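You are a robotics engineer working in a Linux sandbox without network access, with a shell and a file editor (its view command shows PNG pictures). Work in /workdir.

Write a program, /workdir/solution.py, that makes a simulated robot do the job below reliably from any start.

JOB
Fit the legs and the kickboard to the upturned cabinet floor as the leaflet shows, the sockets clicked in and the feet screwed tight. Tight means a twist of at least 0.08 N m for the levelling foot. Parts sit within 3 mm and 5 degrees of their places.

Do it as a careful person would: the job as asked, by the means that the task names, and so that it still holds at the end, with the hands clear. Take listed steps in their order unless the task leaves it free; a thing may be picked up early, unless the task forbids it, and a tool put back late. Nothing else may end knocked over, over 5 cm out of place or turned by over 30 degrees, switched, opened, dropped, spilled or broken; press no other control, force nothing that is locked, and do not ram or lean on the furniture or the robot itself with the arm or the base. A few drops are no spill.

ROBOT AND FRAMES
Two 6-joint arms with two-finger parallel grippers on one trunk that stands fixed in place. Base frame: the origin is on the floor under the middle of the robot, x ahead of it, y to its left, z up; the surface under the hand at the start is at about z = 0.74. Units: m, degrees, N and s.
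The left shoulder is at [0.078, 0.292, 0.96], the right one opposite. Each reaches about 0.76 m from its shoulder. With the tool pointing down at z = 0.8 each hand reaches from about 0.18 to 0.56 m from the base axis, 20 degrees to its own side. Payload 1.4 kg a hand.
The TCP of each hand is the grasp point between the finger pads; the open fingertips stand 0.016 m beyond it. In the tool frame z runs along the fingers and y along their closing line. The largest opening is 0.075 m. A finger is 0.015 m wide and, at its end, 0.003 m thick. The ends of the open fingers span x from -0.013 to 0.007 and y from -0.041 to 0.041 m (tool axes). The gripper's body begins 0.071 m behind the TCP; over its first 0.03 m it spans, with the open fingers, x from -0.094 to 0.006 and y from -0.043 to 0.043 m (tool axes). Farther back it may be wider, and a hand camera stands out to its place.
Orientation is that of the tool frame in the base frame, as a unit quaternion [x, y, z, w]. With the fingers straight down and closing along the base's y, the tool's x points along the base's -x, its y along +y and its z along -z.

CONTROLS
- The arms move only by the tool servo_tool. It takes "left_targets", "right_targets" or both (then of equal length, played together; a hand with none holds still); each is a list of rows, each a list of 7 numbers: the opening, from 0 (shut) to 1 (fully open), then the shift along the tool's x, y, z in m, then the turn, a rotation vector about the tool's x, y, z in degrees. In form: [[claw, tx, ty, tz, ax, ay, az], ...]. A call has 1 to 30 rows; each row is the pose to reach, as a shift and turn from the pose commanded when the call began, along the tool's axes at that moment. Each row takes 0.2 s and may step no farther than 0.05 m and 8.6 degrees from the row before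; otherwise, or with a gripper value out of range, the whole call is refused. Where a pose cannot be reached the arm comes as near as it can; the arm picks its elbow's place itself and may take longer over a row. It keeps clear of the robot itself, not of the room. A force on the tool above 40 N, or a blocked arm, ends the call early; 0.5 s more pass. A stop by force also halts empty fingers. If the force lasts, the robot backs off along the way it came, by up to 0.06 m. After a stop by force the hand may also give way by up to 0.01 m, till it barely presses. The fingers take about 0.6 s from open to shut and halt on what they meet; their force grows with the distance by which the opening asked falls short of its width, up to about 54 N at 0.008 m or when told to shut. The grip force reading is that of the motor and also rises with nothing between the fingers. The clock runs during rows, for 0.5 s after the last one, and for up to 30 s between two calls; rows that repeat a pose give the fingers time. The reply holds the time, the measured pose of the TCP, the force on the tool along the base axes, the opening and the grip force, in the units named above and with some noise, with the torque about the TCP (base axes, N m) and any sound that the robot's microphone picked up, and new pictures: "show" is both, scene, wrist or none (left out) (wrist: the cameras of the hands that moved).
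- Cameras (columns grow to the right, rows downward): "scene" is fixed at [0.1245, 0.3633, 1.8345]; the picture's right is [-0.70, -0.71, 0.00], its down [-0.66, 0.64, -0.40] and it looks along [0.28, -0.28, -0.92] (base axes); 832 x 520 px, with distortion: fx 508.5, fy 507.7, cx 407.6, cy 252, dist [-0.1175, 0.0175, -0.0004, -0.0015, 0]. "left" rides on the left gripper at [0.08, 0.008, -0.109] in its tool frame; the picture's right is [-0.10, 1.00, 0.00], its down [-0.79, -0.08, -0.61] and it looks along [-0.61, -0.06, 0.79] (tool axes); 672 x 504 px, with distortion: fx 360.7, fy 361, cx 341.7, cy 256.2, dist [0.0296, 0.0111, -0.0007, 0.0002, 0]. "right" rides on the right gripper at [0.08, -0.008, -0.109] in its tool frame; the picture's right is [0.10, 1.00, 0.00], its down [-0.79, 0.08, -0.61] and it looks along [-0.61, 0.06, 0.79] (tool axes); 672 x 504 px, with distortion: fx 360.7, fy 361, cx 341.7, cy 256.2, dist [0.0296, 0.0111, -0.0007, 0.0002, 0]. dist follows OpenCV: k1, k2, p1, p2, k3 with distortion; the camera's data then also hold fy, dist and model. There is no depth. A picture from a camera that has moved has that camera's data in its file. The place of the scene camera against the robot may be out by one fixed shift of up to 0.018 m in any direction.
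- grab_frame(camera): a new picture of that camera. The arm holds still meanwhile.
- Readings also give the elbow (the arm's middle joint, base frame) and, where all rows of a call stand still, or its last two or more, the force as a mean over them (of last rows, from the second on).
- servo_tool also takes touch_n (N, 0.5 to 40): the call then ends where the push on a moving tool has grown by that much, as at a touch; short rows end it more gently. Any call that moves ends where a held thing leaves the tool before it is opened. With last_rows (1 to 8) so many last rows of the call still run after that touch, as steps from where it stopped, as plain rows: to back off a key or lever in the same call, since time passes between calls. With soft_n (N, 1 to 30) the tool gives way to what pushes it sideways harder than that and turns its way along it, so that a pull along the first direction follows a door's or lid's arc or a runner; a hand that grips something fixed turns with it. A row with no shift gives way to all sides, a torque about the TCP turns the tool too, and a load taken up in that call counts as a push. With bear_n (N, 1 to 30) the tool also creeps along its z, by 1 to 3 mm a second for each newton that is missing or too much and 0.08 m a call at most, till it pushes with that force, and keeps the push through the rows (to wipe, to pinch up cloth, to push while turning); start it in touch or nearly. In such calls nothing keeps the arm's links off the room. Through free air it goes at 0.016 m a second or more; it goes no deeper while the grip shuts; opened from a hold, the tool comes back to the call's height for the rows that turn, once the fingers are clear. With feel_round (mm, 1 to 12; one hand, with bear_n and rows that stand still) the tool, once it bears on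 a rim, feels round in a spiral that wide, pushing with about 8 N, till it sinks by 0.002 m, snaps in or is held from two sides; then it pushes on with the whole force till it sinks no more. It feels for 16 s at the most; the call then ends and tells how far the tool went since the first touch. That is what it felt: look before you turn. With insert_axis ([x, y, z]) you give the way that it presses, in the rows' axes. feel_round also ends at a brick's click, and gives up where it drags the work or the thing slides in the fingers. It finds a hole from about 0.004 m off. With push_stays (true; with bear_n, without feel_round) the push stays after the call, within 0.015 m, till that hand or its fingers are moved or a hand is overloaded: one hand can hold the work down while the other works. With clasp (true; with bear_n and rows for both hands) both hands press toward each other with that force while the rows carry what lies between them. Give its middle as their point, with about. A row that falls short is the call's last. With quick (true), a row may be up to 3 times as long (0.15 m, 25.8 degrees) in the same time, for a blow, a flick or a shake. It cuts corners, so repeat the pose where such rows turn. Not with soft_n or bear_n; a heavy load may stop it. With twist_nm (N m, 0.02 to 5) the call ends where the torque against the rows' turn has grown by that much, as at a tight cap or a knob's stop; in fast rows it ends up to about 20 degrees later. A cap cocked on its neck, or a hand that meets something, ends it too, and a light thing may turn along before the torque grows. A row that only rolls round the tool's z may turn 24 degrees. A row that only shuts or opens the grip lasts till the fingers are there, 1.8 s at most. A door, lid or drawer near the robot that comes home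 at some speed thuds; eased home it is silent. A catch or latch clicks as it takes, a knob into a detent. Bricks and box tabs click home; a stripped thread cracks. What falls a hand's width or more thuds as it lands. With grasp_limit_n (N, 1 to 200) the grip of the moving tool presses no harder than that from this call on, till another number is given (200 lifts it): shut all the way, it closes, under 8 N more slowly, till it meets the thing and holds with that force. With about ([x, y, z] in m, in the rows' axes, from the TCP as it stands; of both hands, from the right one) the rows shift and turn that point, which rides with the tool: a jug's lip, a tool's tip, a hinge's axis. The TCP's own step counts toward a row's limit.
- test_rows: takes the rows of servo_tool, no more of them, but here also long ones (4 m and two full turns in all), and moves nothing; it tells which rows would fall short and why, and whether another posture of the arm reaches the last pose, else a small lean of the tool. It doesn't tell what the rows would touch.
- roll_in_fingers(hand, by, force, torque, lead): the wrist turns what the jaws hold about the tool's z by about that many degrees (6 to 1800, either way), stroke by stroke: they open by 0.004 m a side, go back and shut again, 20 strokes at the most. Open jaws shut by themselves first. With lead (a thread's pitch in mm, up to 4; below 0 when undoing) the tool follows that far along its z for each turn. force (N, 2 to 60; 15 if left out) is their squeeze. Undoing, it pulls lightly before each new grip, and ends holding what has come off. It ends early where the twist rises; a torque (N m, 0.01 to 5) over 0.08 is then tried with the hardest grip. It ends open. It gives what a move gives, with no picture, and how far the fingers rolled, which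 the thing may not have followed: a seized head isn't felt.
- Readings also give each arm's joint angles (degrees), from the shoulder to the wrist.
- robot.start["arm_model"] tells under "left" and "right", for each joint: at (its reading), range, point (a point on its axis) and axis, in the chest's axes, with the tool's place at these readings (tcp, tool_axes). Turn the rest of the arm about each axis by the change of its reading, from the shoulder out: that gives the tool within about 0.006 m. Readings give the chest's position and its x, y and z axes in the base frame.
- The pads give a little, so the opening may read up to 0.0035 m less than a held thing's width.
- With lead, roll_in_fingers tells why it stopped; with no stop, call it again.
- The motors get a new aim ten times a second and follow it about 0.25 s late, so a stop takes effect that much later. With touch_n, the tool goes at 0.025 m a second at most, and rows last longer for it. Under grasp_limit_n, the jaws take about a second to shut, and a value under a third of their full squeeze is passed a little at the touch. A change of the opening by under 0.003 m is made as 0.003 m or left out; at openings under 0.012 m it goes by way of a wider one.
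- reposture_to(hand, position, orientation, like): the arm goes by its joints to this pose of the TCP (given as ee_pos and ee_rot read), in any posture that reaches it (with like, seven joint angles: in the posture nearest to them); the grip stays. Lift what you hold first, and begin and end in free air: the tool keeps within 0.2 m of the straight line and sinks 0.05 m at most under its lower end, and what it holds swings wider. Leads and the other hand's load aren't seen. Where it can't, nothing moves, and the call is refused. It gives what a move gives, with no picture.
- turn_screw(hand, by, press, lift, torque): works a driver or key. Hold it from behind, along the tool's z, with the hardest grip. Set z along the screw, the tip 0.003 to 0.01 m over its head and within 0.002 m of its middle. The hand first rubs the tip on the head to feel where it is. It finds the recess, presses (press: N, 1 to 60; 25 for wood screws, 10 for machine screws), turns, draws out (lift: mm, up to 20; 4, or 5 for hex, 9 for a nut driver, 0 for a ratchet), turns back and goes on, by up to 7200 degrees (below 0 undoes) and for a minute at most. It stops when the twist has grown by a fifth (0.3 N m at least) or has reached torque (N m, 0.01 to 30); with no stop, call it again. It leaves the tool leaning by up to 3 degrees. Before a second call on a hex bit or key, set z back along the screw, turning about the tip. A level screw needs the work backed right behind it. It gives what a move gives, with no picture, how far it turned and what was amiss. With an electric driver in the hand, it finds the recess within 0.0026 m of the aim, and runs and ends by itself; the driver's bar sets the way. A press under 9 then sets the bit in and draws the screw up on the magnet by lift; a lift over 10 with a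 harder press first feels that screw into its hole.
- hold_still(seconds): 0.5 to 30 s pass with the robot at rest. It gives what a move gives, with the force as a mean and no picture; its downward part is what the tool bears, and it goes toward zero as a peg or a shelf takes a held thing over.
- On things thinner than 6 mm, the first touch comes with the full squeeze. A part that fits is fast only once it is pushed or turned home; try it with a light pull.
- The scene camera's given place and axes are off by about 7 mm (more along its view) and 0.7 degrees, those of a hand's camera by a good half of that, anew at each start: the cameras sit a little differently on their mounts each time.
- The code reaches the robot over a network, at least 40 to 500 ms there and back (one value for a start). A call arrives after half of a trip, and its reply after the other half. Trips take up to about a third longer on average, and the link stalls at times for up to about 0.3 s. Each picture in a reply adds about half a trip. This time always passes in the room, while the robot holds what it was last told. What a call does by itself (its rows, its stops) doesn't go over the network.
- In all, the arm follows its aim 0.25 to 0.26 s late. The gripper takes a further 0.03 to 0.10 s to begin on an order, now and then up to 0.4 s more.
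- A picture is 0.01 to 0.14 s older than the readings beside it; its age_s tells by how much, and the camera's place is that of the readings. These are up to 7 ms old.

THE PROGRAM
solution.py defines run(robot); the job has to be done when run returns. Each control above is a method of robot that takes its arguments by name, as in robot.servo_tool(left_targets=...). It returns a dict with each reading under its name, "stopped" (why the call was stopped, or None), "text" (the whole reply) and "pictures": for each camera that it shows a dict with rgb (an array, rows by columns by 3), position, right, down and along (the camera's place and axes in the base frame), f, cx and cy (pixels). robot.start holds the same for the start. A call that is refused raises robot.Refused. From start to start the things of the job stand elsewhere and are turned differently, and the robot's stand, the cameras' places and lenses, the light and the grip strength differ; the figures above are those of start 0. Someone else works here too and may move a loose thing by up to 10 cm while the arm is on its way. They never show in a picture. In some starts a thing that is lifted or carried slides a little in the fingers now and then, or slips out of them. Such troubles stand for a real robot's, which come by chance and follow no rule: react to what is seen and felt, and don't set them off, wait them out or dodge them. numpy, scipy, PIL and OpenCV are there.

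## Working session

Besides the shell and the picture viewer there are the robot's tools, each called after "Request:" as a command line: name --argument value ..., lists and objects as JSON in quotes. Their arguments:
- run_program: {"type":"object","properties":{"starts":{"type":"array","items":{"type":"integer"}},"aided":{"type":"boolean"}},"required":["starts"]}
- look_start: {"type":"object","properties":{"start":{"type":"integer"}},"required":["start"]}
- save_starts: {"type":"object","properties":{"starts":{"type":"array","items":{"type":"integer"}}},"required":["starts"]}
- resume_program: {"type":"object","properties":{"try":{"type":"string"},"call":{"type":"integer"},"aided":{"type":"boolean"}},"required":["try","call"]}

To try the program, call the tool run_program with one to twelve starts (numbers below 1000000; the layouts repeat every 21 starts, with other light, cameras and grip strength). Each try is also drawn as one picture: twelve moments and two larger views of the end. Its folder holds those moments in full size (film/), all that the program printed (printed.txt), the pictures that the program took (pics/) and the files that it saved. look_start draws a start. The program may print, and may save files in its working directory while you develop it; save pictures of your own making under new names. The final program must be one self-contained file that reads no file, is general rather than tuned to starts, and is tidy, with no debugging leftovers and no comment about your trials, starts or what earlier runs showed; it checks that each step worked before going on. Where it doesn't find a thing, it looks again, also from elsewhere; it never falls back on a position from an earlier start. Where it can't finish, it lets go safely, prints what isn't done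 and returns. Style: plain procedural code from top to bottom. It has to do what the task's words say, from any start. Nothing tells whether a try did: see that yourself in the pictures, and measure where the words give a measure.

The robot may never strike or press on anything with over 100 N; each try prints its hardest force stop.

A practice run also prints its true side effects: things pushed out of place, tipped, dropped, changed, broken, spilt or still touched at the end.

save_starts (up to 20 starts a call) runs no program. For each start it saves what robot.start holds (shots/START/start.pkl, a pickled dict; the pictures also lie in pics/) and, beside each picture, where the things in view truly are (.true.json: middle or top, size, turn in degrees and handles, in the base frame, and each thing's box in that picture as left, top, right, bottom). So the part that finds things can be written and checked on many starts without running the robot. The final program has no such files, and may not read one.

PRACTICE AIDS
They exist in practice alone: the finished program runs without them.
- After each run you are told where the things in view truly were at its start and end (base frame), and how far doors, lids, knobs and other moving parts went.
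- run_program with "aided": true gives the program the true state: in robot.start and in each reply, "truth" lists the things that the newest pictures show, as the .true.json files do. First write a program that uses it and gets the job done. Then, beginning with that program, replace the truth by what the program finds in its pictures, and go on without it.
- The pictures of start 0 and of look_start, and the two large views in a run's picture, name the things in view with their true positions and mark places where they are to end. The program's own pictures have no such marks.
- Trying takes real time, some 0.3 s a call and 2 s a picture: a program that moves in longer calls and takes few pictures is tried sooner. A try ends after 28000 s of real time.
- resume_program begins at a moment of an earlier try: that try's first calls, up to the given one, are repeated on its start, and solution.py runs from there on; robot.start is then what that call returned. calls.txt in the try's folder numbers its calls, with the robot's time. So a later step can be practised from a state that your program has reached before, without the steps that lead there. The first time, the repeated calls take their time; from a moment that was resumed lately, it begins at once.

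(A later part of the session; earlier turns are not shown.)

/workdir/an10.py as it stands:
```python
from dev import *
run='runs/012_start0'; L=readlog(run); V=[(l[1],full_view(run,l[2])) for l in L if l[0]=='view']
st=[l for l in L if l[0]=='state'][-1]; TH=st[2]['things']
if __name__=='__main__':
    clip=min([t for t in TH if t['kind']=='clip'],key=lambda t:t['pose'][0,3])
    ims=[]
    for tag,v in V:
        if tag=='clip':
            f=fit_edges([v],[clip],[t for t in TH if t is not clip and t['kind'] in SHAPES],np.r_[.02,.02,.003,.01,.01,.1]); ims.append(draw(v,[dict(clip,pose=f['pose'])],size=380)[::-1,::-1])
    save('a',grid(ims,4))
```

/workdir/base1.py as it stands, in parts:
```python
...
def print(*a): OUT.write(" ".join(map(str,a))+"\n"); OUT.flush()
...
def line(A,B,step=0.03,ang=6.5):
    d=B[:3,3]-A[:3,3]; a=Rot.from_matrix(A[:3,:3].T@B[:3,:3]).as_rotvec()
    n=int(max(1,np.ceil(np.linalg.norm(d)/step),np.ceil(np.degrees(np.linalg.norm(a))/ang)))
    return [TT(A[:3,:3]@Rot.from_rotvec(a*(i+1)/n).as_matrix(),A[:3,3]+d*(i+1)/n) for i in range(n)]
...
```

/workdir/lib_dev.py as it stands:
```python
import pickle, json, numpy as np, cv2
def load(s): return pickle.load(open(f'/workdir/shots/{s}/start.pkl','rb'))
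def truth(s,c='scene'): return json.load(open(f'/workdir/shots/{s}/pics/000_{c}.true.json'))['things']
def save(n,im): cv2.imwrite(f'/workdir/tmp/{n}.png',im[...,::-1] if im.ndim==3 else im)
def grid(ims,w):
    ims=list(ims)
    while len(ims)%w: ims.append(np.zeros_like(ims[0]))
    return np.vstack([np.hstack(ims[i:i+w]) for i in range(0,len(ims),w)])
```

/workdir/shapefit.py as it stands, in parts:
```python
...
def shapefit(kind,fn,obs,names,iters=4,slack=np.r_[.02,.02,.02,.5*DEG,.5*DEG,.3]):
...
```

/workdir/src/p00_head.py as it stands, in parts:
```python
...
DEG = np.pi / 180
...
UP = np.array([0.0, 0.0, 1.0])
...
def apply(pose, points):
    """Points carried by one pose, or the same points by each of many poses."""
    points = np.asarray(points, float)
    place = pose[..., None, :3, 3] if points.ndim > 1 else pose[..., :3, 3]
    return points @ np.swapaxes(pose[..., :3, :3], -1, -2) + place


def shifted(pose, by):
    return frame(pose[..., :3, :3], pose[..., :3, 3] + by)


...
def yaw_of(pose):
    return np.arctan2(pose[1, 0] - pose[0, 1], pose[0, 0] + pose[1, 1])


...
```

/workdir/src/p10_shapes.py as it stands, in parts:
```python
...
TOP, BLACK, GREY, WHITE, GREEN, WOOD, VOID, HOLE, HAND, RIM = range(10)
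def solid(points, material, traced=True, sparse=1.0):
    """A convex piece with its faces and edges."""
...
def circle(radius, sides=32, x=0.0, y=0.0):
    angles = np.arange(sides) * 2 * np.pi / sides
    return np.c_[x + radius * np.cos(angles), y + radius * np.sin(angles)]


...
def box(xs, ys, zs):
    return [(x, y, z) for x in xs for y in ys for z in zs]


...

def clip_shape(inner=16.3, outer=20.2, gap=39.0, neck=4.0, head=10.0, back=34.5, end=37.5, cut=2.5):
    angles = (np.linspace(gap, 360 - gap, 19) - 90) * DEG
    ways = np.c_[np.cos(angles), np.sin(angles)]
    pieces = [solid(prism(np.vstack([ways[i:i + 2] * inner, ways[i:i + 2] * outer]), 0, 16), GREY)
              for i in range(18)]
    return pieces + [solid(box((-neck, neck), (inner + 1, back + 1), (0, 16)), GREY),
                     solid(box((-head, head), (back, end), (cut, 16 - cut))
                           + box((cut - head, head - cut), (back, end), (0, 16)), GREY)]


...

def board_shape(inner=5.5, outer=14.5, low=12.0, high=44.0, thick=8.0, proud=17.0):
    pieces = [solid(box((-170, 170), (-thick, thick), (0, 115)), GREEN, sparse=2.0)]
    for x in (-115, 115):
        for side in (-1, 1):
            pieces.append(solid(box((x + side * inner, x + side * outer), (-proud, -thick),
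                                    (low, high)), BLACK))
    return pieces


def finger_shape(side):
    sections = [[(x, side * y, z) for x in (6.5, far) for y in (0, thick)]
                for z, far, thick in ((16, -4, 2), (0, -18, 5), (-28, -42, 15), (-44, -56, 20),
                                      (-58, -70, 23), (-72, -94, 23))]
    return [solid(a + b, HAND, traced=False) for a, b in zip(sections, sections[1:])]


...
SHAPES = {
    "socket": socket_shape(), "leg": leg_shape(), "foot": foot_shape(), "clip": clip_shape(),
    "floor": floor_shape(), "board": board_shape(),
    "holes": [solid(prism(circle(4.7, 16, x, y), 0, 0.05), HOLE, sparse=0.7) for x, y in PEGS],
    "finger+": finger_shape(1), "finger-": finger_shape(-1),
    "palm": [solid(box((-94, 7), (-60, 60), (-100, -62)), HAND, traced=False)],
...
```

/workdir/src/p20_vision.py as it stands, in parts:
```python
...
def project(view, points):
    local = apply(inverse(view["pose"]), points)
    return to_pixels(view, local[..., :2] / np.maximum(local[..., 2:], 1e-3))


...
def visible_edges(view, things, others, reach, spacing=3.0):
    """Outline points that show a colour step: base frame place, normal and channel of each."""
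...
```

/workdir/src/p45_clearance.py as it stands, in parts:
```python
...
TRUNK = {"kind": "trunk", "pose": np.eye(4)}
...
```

View /workdir/tmp/a.png

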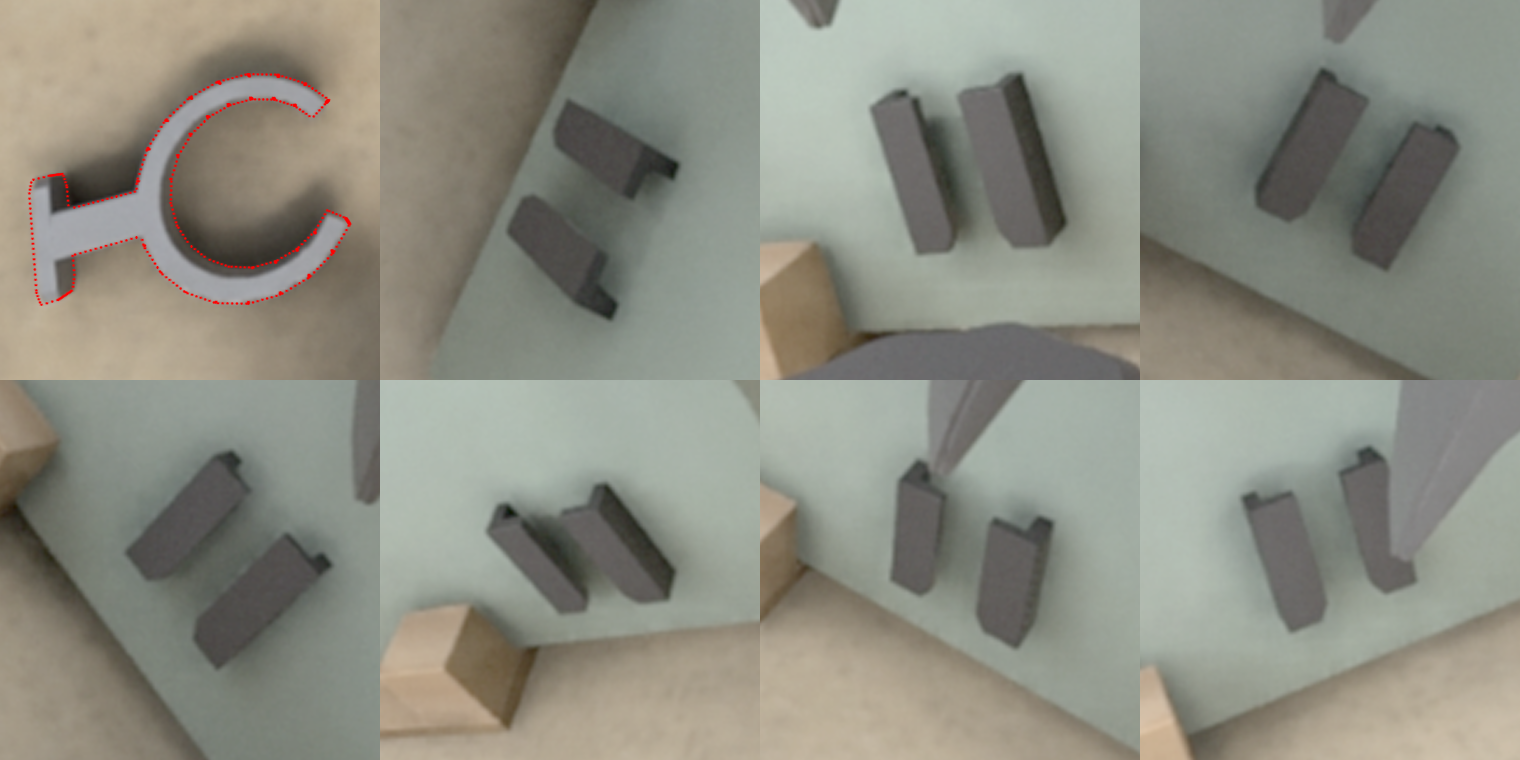

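View /workdir/tmp/b.png

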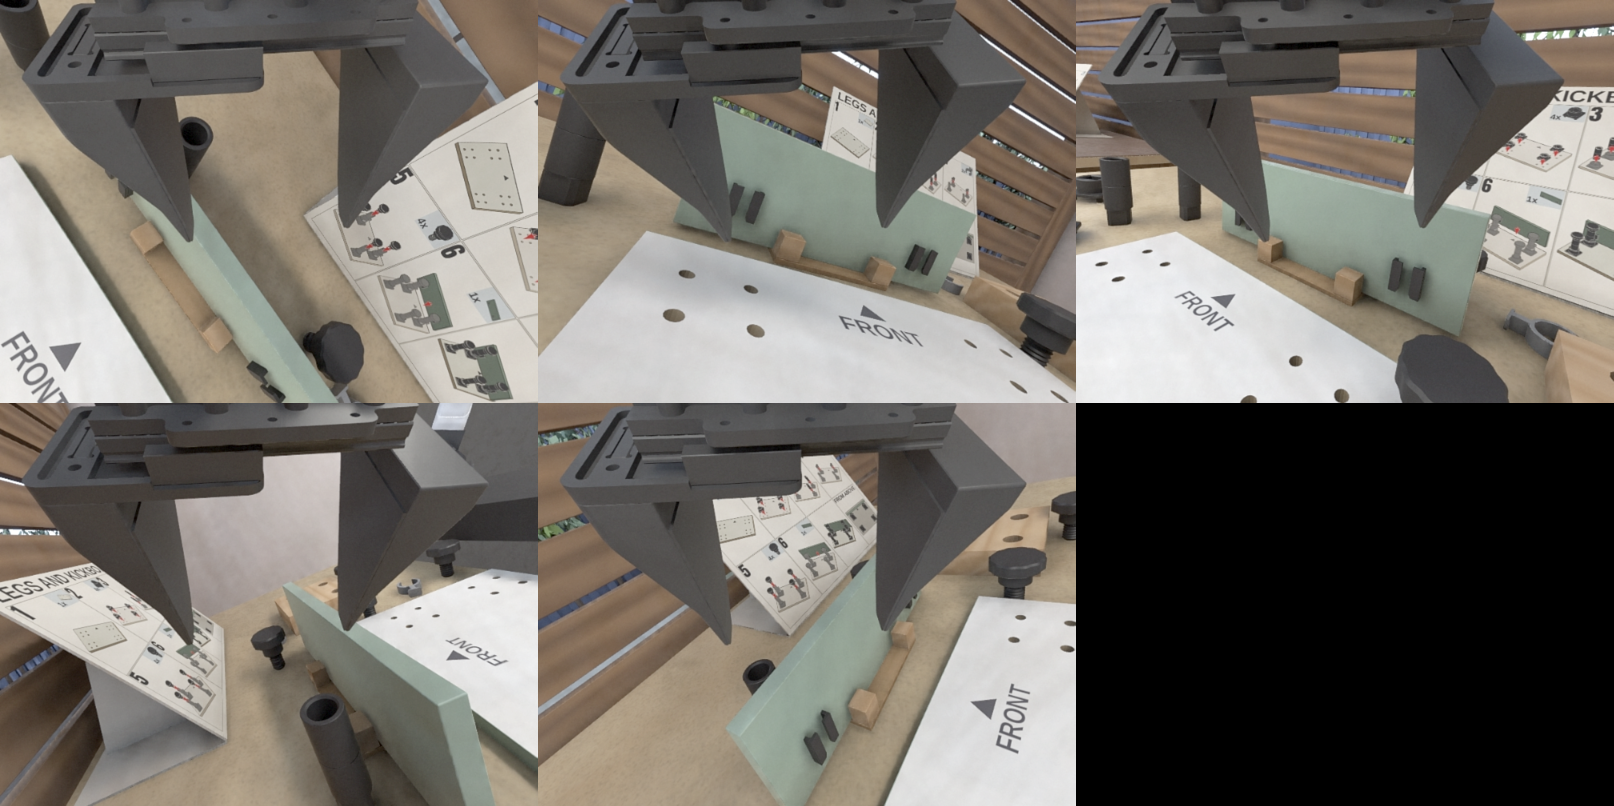

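```bash
cd /workdir; python3 - <<'E'
s=open('src/p10_shapes.py').read()
s=s.replace('inner=16.3, outer=20.2, gap=39.0, neck=4.0, head=10.0, back=34.5, end=37.5, cut=2.5','inner=16.6, outer=20.4, gap=36.0, neck=3.8, head=10.4, back=35.2, end=38.2, cut=2.4')
i=s.index('def board_shape'); j=s.index('def finger_shape')
s=s[:i]+'''def board_shape(inner=5.5, outer=15.5, wall=3.0, lip=3.0, low=14.0, high=46.0, thick=8.0, proud=17.0,
                cut=3.0, rise=5.0):
    pieces = [solid(box((-170, 170), (-thick, thick), (0, 115)), GREEN, sparse=2.0)]
    for x, side in product((-115, 115), (-1, 1)):
        far, faces = x + side * outer, (-proud, lip - proud)
        pieces += [solid(box((far - side * wall, far), (lip - proud, -thick), (low, high)), BLACK),
                   solid(box((x + side * inner, far), faces, (low + rise, high))
                         + box((x + side * (inner + cut), far), faces, [low]), BLACK)]
    return pieces


def stand_shape(near=45.0, far=65.0, slot=10.0, wide=28.0, high=24.0, base=6.0):
    return [solid(box((-far, far), (-wide, wide), (0, base)), WOOD)] + [
        solid(box((a * near, a * far), (b * slot, b * wide), (base, high)), WOOD)
        for a, b in product((-1, 1), (-1, 1))]


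'''+s[j:]
s=s.replace('"board": board_shape(),','"board": board_shape(), "stand": stand_shape(),')
open('src/p10_shapes.py','w').write(s)
E
cat > an11.py <<'E'
from an10 import *
from shapefit import shapefit
board=[t for t in TH if t['kind']=='board'][0]; stand={'kind':'stand','pose':shifted(board['pose'],-.006*UP)}; oth=[t for t in TH if t is not board and t['kind'] in SHAPES]+[stand]
obs=[[v,dict(board),oth,board['pose']] for tag,v in V if tag in('rail','board')]
ims=shapefit('board',board_shape,obs,['inner','outer','wall','lip','low','high','thick','proud','cut','rise'],8,np.r_[.005,.005,.002,.3*DEG,.3*DEG,.03])
R=[]
for (v,b,oth,_),(tag,_) in zip(obs,[x for x in V if x[0]!='clip']):
    print((b['pose'][:3,3]*1000).round(1),'%.1f'%(yaw_of(b['pose'])/DEG),end=' | ')
    k=2.8 if tag=='rail' else 2.2
    u=project(v,apply(b['pose'],[(.115,-.012,.03) if tag=='rail' else (0,0,.01)]))[0]; im=(255*np.clip(v['rgb']*.9,0,1)**.6).astype(np.uint8)
    im=cv2.warpAffine(im,np.array([[k,0,190-u[0]*k],[0,k,190-u[1]*k]]),(380,380),flags=cv2.INTER_CUBIC)
    for p in (project(v,visible_edges(v,[b],oth,2,1.5)[0])-u)*k+190: cv2.circle(im,(int(p[0]*16),int(p[1]*16)),10,(255,0,0),-1,cv2.LINE_AA,4)
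    if tag=='board':
        for pc in SHAPES['stand']:
            for e in pc['edges']:
                p=((project(v,apply(shifted(b['pose'],-.006*UP),e))-u)*k+190).astype(int); cv2.line(im,p[0],p[1],(0,0,255),1,cv2.LINE_AA)
    R.append(im[::-1,::-1])
save('a',grid([R[i] for i in (0,1,2,3,7,8,9,11)],4))
E
python3 an11.py
```

```text
board {'inner': '5.24(0.05)', 'outer': '15.56(0.04)', 'wall': '3.98(0.24)', 'lip': '2.66(0.09)', 'low': '14.41(0.19)', 'high': '46.84(0.19)', 'thick': '7.89(0.10)', 'proud': '16.19(0.10)', 'cut': '3.06(0.54)', 'rise': '5.16(0.71)'} ['0.62', '0.29', '0.53', '0.64', '0.42', '0.67', '0.40', '0.78', '0.68', '0.59', '0.80', '0.72']
[514.3  30.4 743.4] -89.4 | [514.2  32.  743.5] -90.2 | [513.3  27.4 743.5] -89.3 | [511.2  27.1 744.8] -88.3 | [518.2  34.8 739.6] -90.8 | [516.7  28.1 741.8] -89.9 | [509.  29. 750.] -90.4 | [517.7  27.6 745.8] -90.1 | [518.4  27.5 744.3] -89.8 | [519.1  30.7 746.8] -89.7 | [517.5  32.4 743.4] -90.3 | [517.4  29.  743.2] -90.2 | 
```

View /workdir/tmp/a.png

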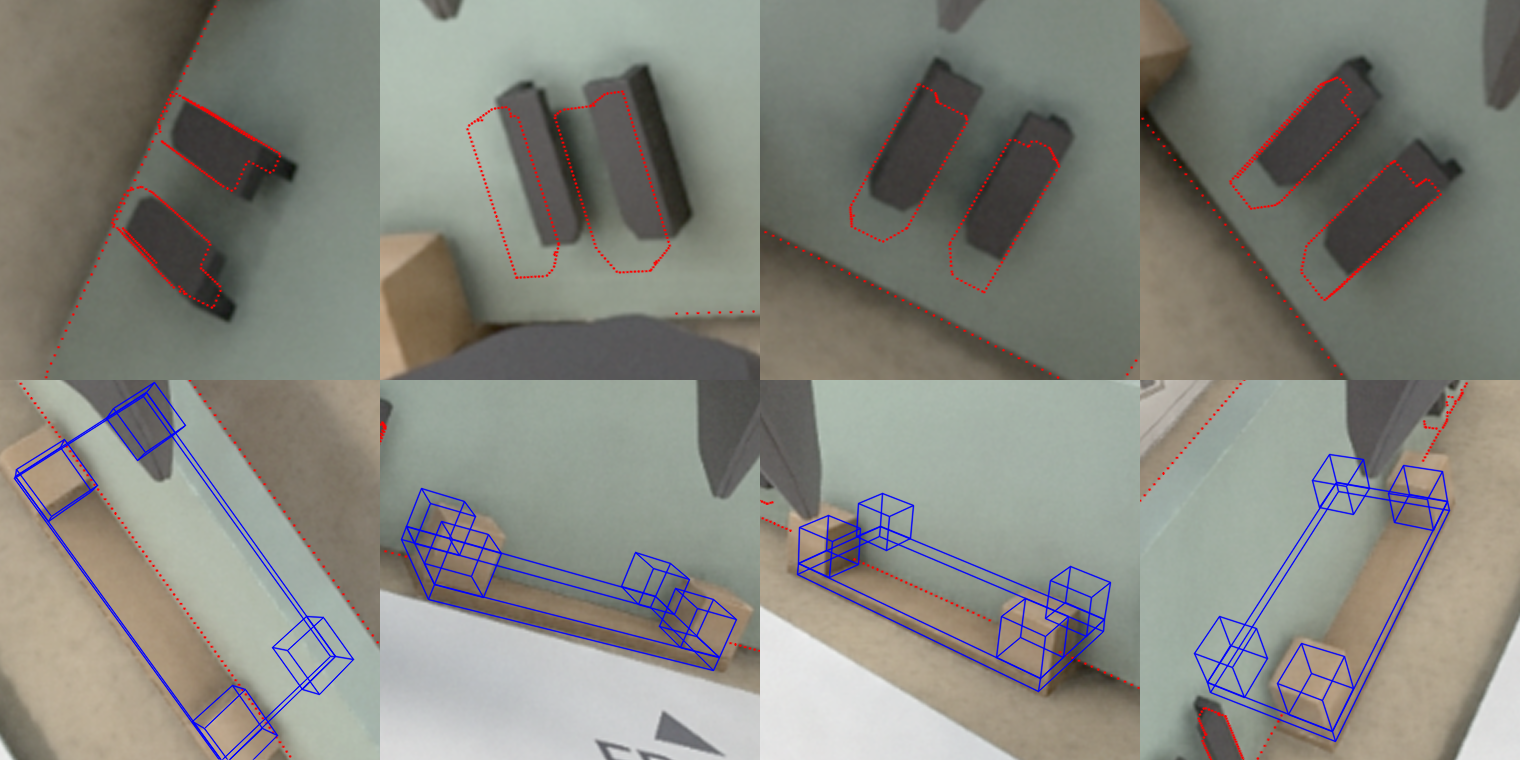

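```bash
cd /workdir; sed -i 's/low=14.0, high=46.0/low=21.0, high=53.0/; s/near=45.0, far=65.0, slot=10.0, wide=28.0, high=24.0/near=45.0, far=68.0, slot=10.0, wide=29.0, high=30.0/' src/p10_shapes.py; python3 an11.py
```

```text
board {'inner': '5.26(0.04)', 'outer': '15.45(0.03)', 'wall': '3.56(0.09)', 'lip': '2.92(0.11)', 'low': '22.06(0.09)', 'high': '53.83(0.08)', 'thick': '8.17(0.09)', 'proud': '16.55(0.11)', 'cut': '2.38(0.17)', 'rise': '3.95(0.27)'} ['0.90', '0.61', '0.80', '0.72', '0.44', '0.94', '0.79', '0.78', '0.85', '0.74', '0.83', '0.99']
[513.9  30.5 743.4] -89.3 | [515.5  27.  742.3] -89.3 | [516.3  26.9 743.5] -90.0 | [516.2  26.9 744.3] -89.7 | [518.4  34.9 739.3] -90.9 | [517.1  28.1 741.5] -89.9 | [517.4  27.1 742.4] -90.1 | [517.3  29.9 744. ] -90.2 | [518.5  27.6 744.7] -89.7 | [519.4  30.6 746.7] -89.7 | [517.2  31.8 742.7] -90.3 | [517.9  28.9 742.6] -90.2 | 
```

View /workdir/tmp/a.png

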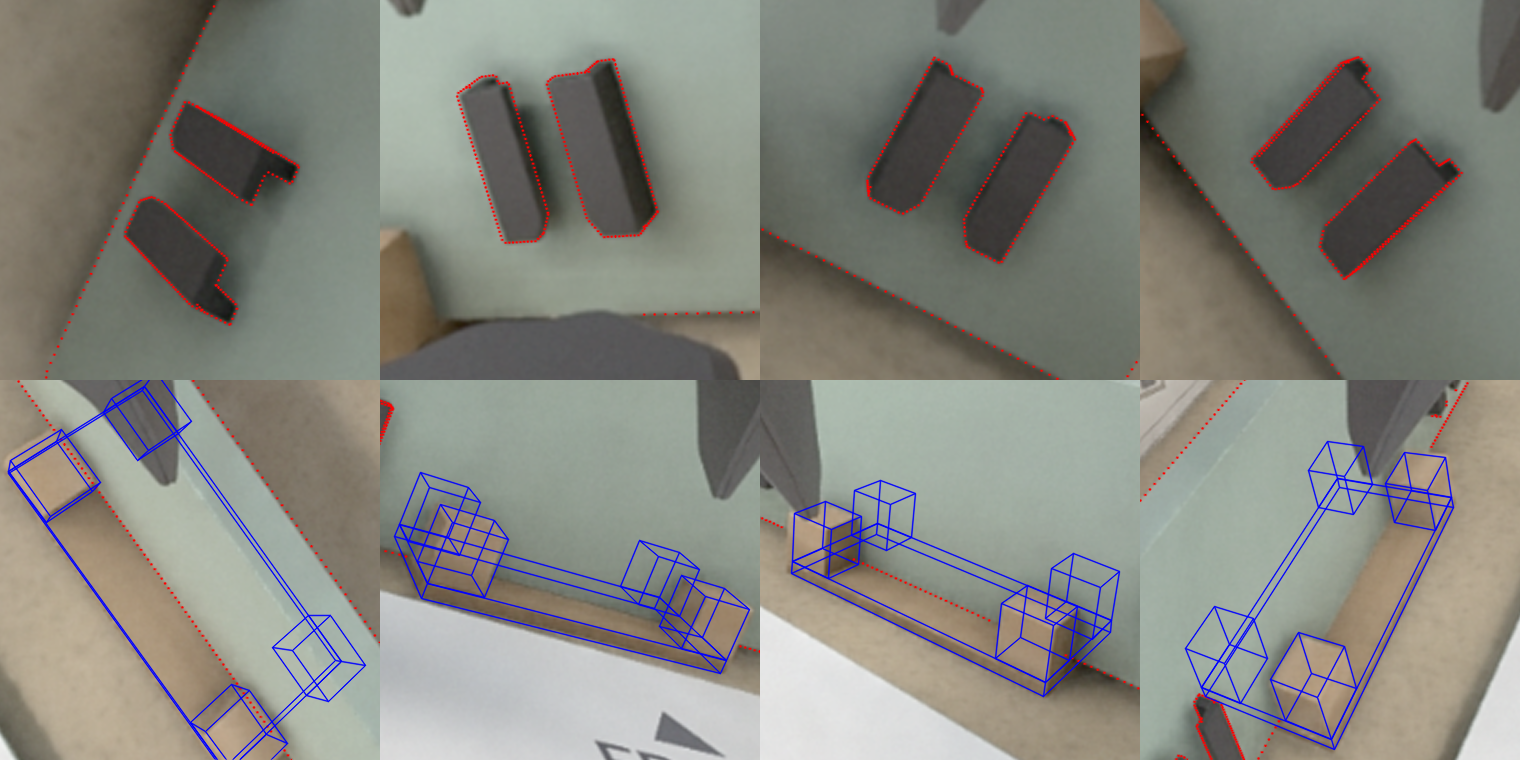

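```bash
cd /workdir; python3 - <<'E'
s=open('src/p10_shapes.py').read()
s=s.replace('''inner=5.5, outer=15.5, wall=3.0, lip=3.0, low=21.0, high=53.0, thick=8.0, proud=17.0,
                cut=3.0, rise=5.0''','''inner=5.3, outer=15.45, wall=3.6, lip=2.9, low=22.0, high=53.9, thick=8.1, proud=16.6,
                cut=2.4, rise=4.0''')
open('src/p10_shapes.py','w').write(s)
E
grep -E "press|aligned|heard|truth socket" runs/011_start0/out.txt | sed -n 4,27p | grep -v truth | cut -c1-170; python3 - <<'E'
from lib_dev import *
for s in range(21):
    t={x['name']:x for c in ('left','right','scene') for x in truth(s,c)}
    f,b=t.get('cabinet floor'),t.get('green kickboard'); print(s,f['centre'][:2],f['yaw'],b and b['centre'][:2],b and b['yaw'],end=' | ')
E
```

```text
39 79s aligned part err [-0.2  0.4 10.7  0.1  0.2  0.1] lag [ 0.3 -1.2  0.2 -1.3  0.5  0.2] F [ 3.   0.1 -2.7] T [0.01, 0.11, -0.06]
40 80s press 0 part err [ 0.3 -0.6  8.2 -0.2 -0.1 -0.1] lag [ 0.1  1.1  0.6 -1.1  0.5  0.3] F [ 0.4 -0.   3.1] T [0.06, 0.1, -0.01]
41 82s press 1 part err [ 0.2 -0.9  5.9 -0.3 -0.   0.2] lag [ 0.2  1.2  0.7 -1.   1.2  0.1] F [ 0.1 -0.1  4.8] T [-0.01, 0.13, 0.05]
42 83s press 3 part err [ 0.2 -0.9  4.8 -0.3  0.1  0.3] lag [ 0.2  1.6  0.7 -1.3  1.1 -0.7] F [-1.3  0.5  6. ] T [-0.02, 0.13, 0.09]
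43 84s press 6 part err [-0.  -1.2  2.8 -0.2  0.   0.2] lag [ 0.1  2.1  1.5 -1.3  1.  -0.7] F [-0.1  0.4 10.6] T [0.01, 0.14, 0.08]
44 85s press 10 part err [ 0.1 -0.5  1.3 -0.2  0.1  0.3] lag [ 0.1  2.8  2.  -1.5  1.  -0.7] F [-0.3 -0.3 15.1] T [0.0, 0.13, 0.16]
45 85s ! servo_tool {'heard': 'snap'}
45 86s press 15 part err [-0.  -0.2 -2.3 -0.1  0.3  0.4] lag [ 0.2  2.6  2.5 -0.6  1.  -0.7] F [ 0.4 -1.1 15.9] T [0.03, 0.18, 0.17]
46 87s press 20 part err [ 0.1 -0.9 -2.  -0.2  0.1  0.2] lag [ 0.3  1.4  2.6  1.8  0.9 -0.6] F [ 4.2 -3.4 11.6] T [0.08, 0.2, 0.13]
47 89s press 25 part err [-0.8 -0.8 -2.4 -0.2  0.1  0.2] lag [ 0.1  2.2  2.9  2.1  0.9 -0.7] F [ 4.1 -1.8 15.1] T [-0.02, 0.19, 0.08]
48 90s press 30 part err [-0.2 -0.4 -2.4 -0.2  0.1  0.4] lag [ 0.1  2.9  2.3  2.1  0.8 -0.7] F [ 1.1 -1.4 15.6] T [0.02, 0.06, 0.2]
49 92s press 0 part err [ 1.2 -1.7 -1.3 -0.4 -0.2  0.4] lag [ 0.1 -1.4 -1.2  1.7  1.1 -0.8] F [-0.1  0.2 -6.9] T [-0.09, 0.02, 0.1]
0 [0.317, 0.049] -93.0 [0.509, 0.03] -90.0 | 1 [0.381, 0.108] -94.0 [0.559, 0.13] -90.0 | 2 [0.419, 0.135] -83.0 [0.609, 0.13] -90.0 | 3 [0.43, 0.08] -90.0 [0.609, 0.08] -90.0 | 4 [0.434, 0.091] 91.0 [0.609, 0.08] -90.0 | 5 [0.38, 0.08] -90.0 [0.559, 0.08] -90.0 | 6 [0.425, 0.086] -82.0 [0.609, 0.13] -90.0 | 7 [0.461, 0.073] -88.0 [0.659, 0.08] -90.0 | 8 [0.345, 0.077] -88.0 [0.509, 0.08] -90.0 | 9 [0.38, 0.18] -90.0 [0.559, 0.18] -90.0 | 10 [0.385, 0.131] -94.0 [0.559, 0.13] -90.0 | 11 [0.339, -0.006] -88.0 [0.509, 0.03] -90.0 | 12 [0.377, 0.032] -91.0 [0.559, 0.03] -90.0 | 13 [0.431, 0.104] -88.0 [0.609, 0.08] -90.0 | 14 [0.364, -0.006] -91.0 [0.559, 0.03] -90.0 | 15 [0.38, -0.02] -90.0 [0.559, -0.02] -90.0 | 16 [0.372, 0.029] -93.0 [0.559, 0.03] -90.0 | 17 [0.439, -0.021] -96.0 [0.609, -0.02] -90.0 | 18 [0.397, 0.132] -91.0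 [0.559, 0.13] -90.0 | 19 [0.414, 0.028] -91.0 [0.609, 0.03] -90.0 | 20 [0.432, 0.029] 84.0 [0.609, 0.03] -90.0 | 
```

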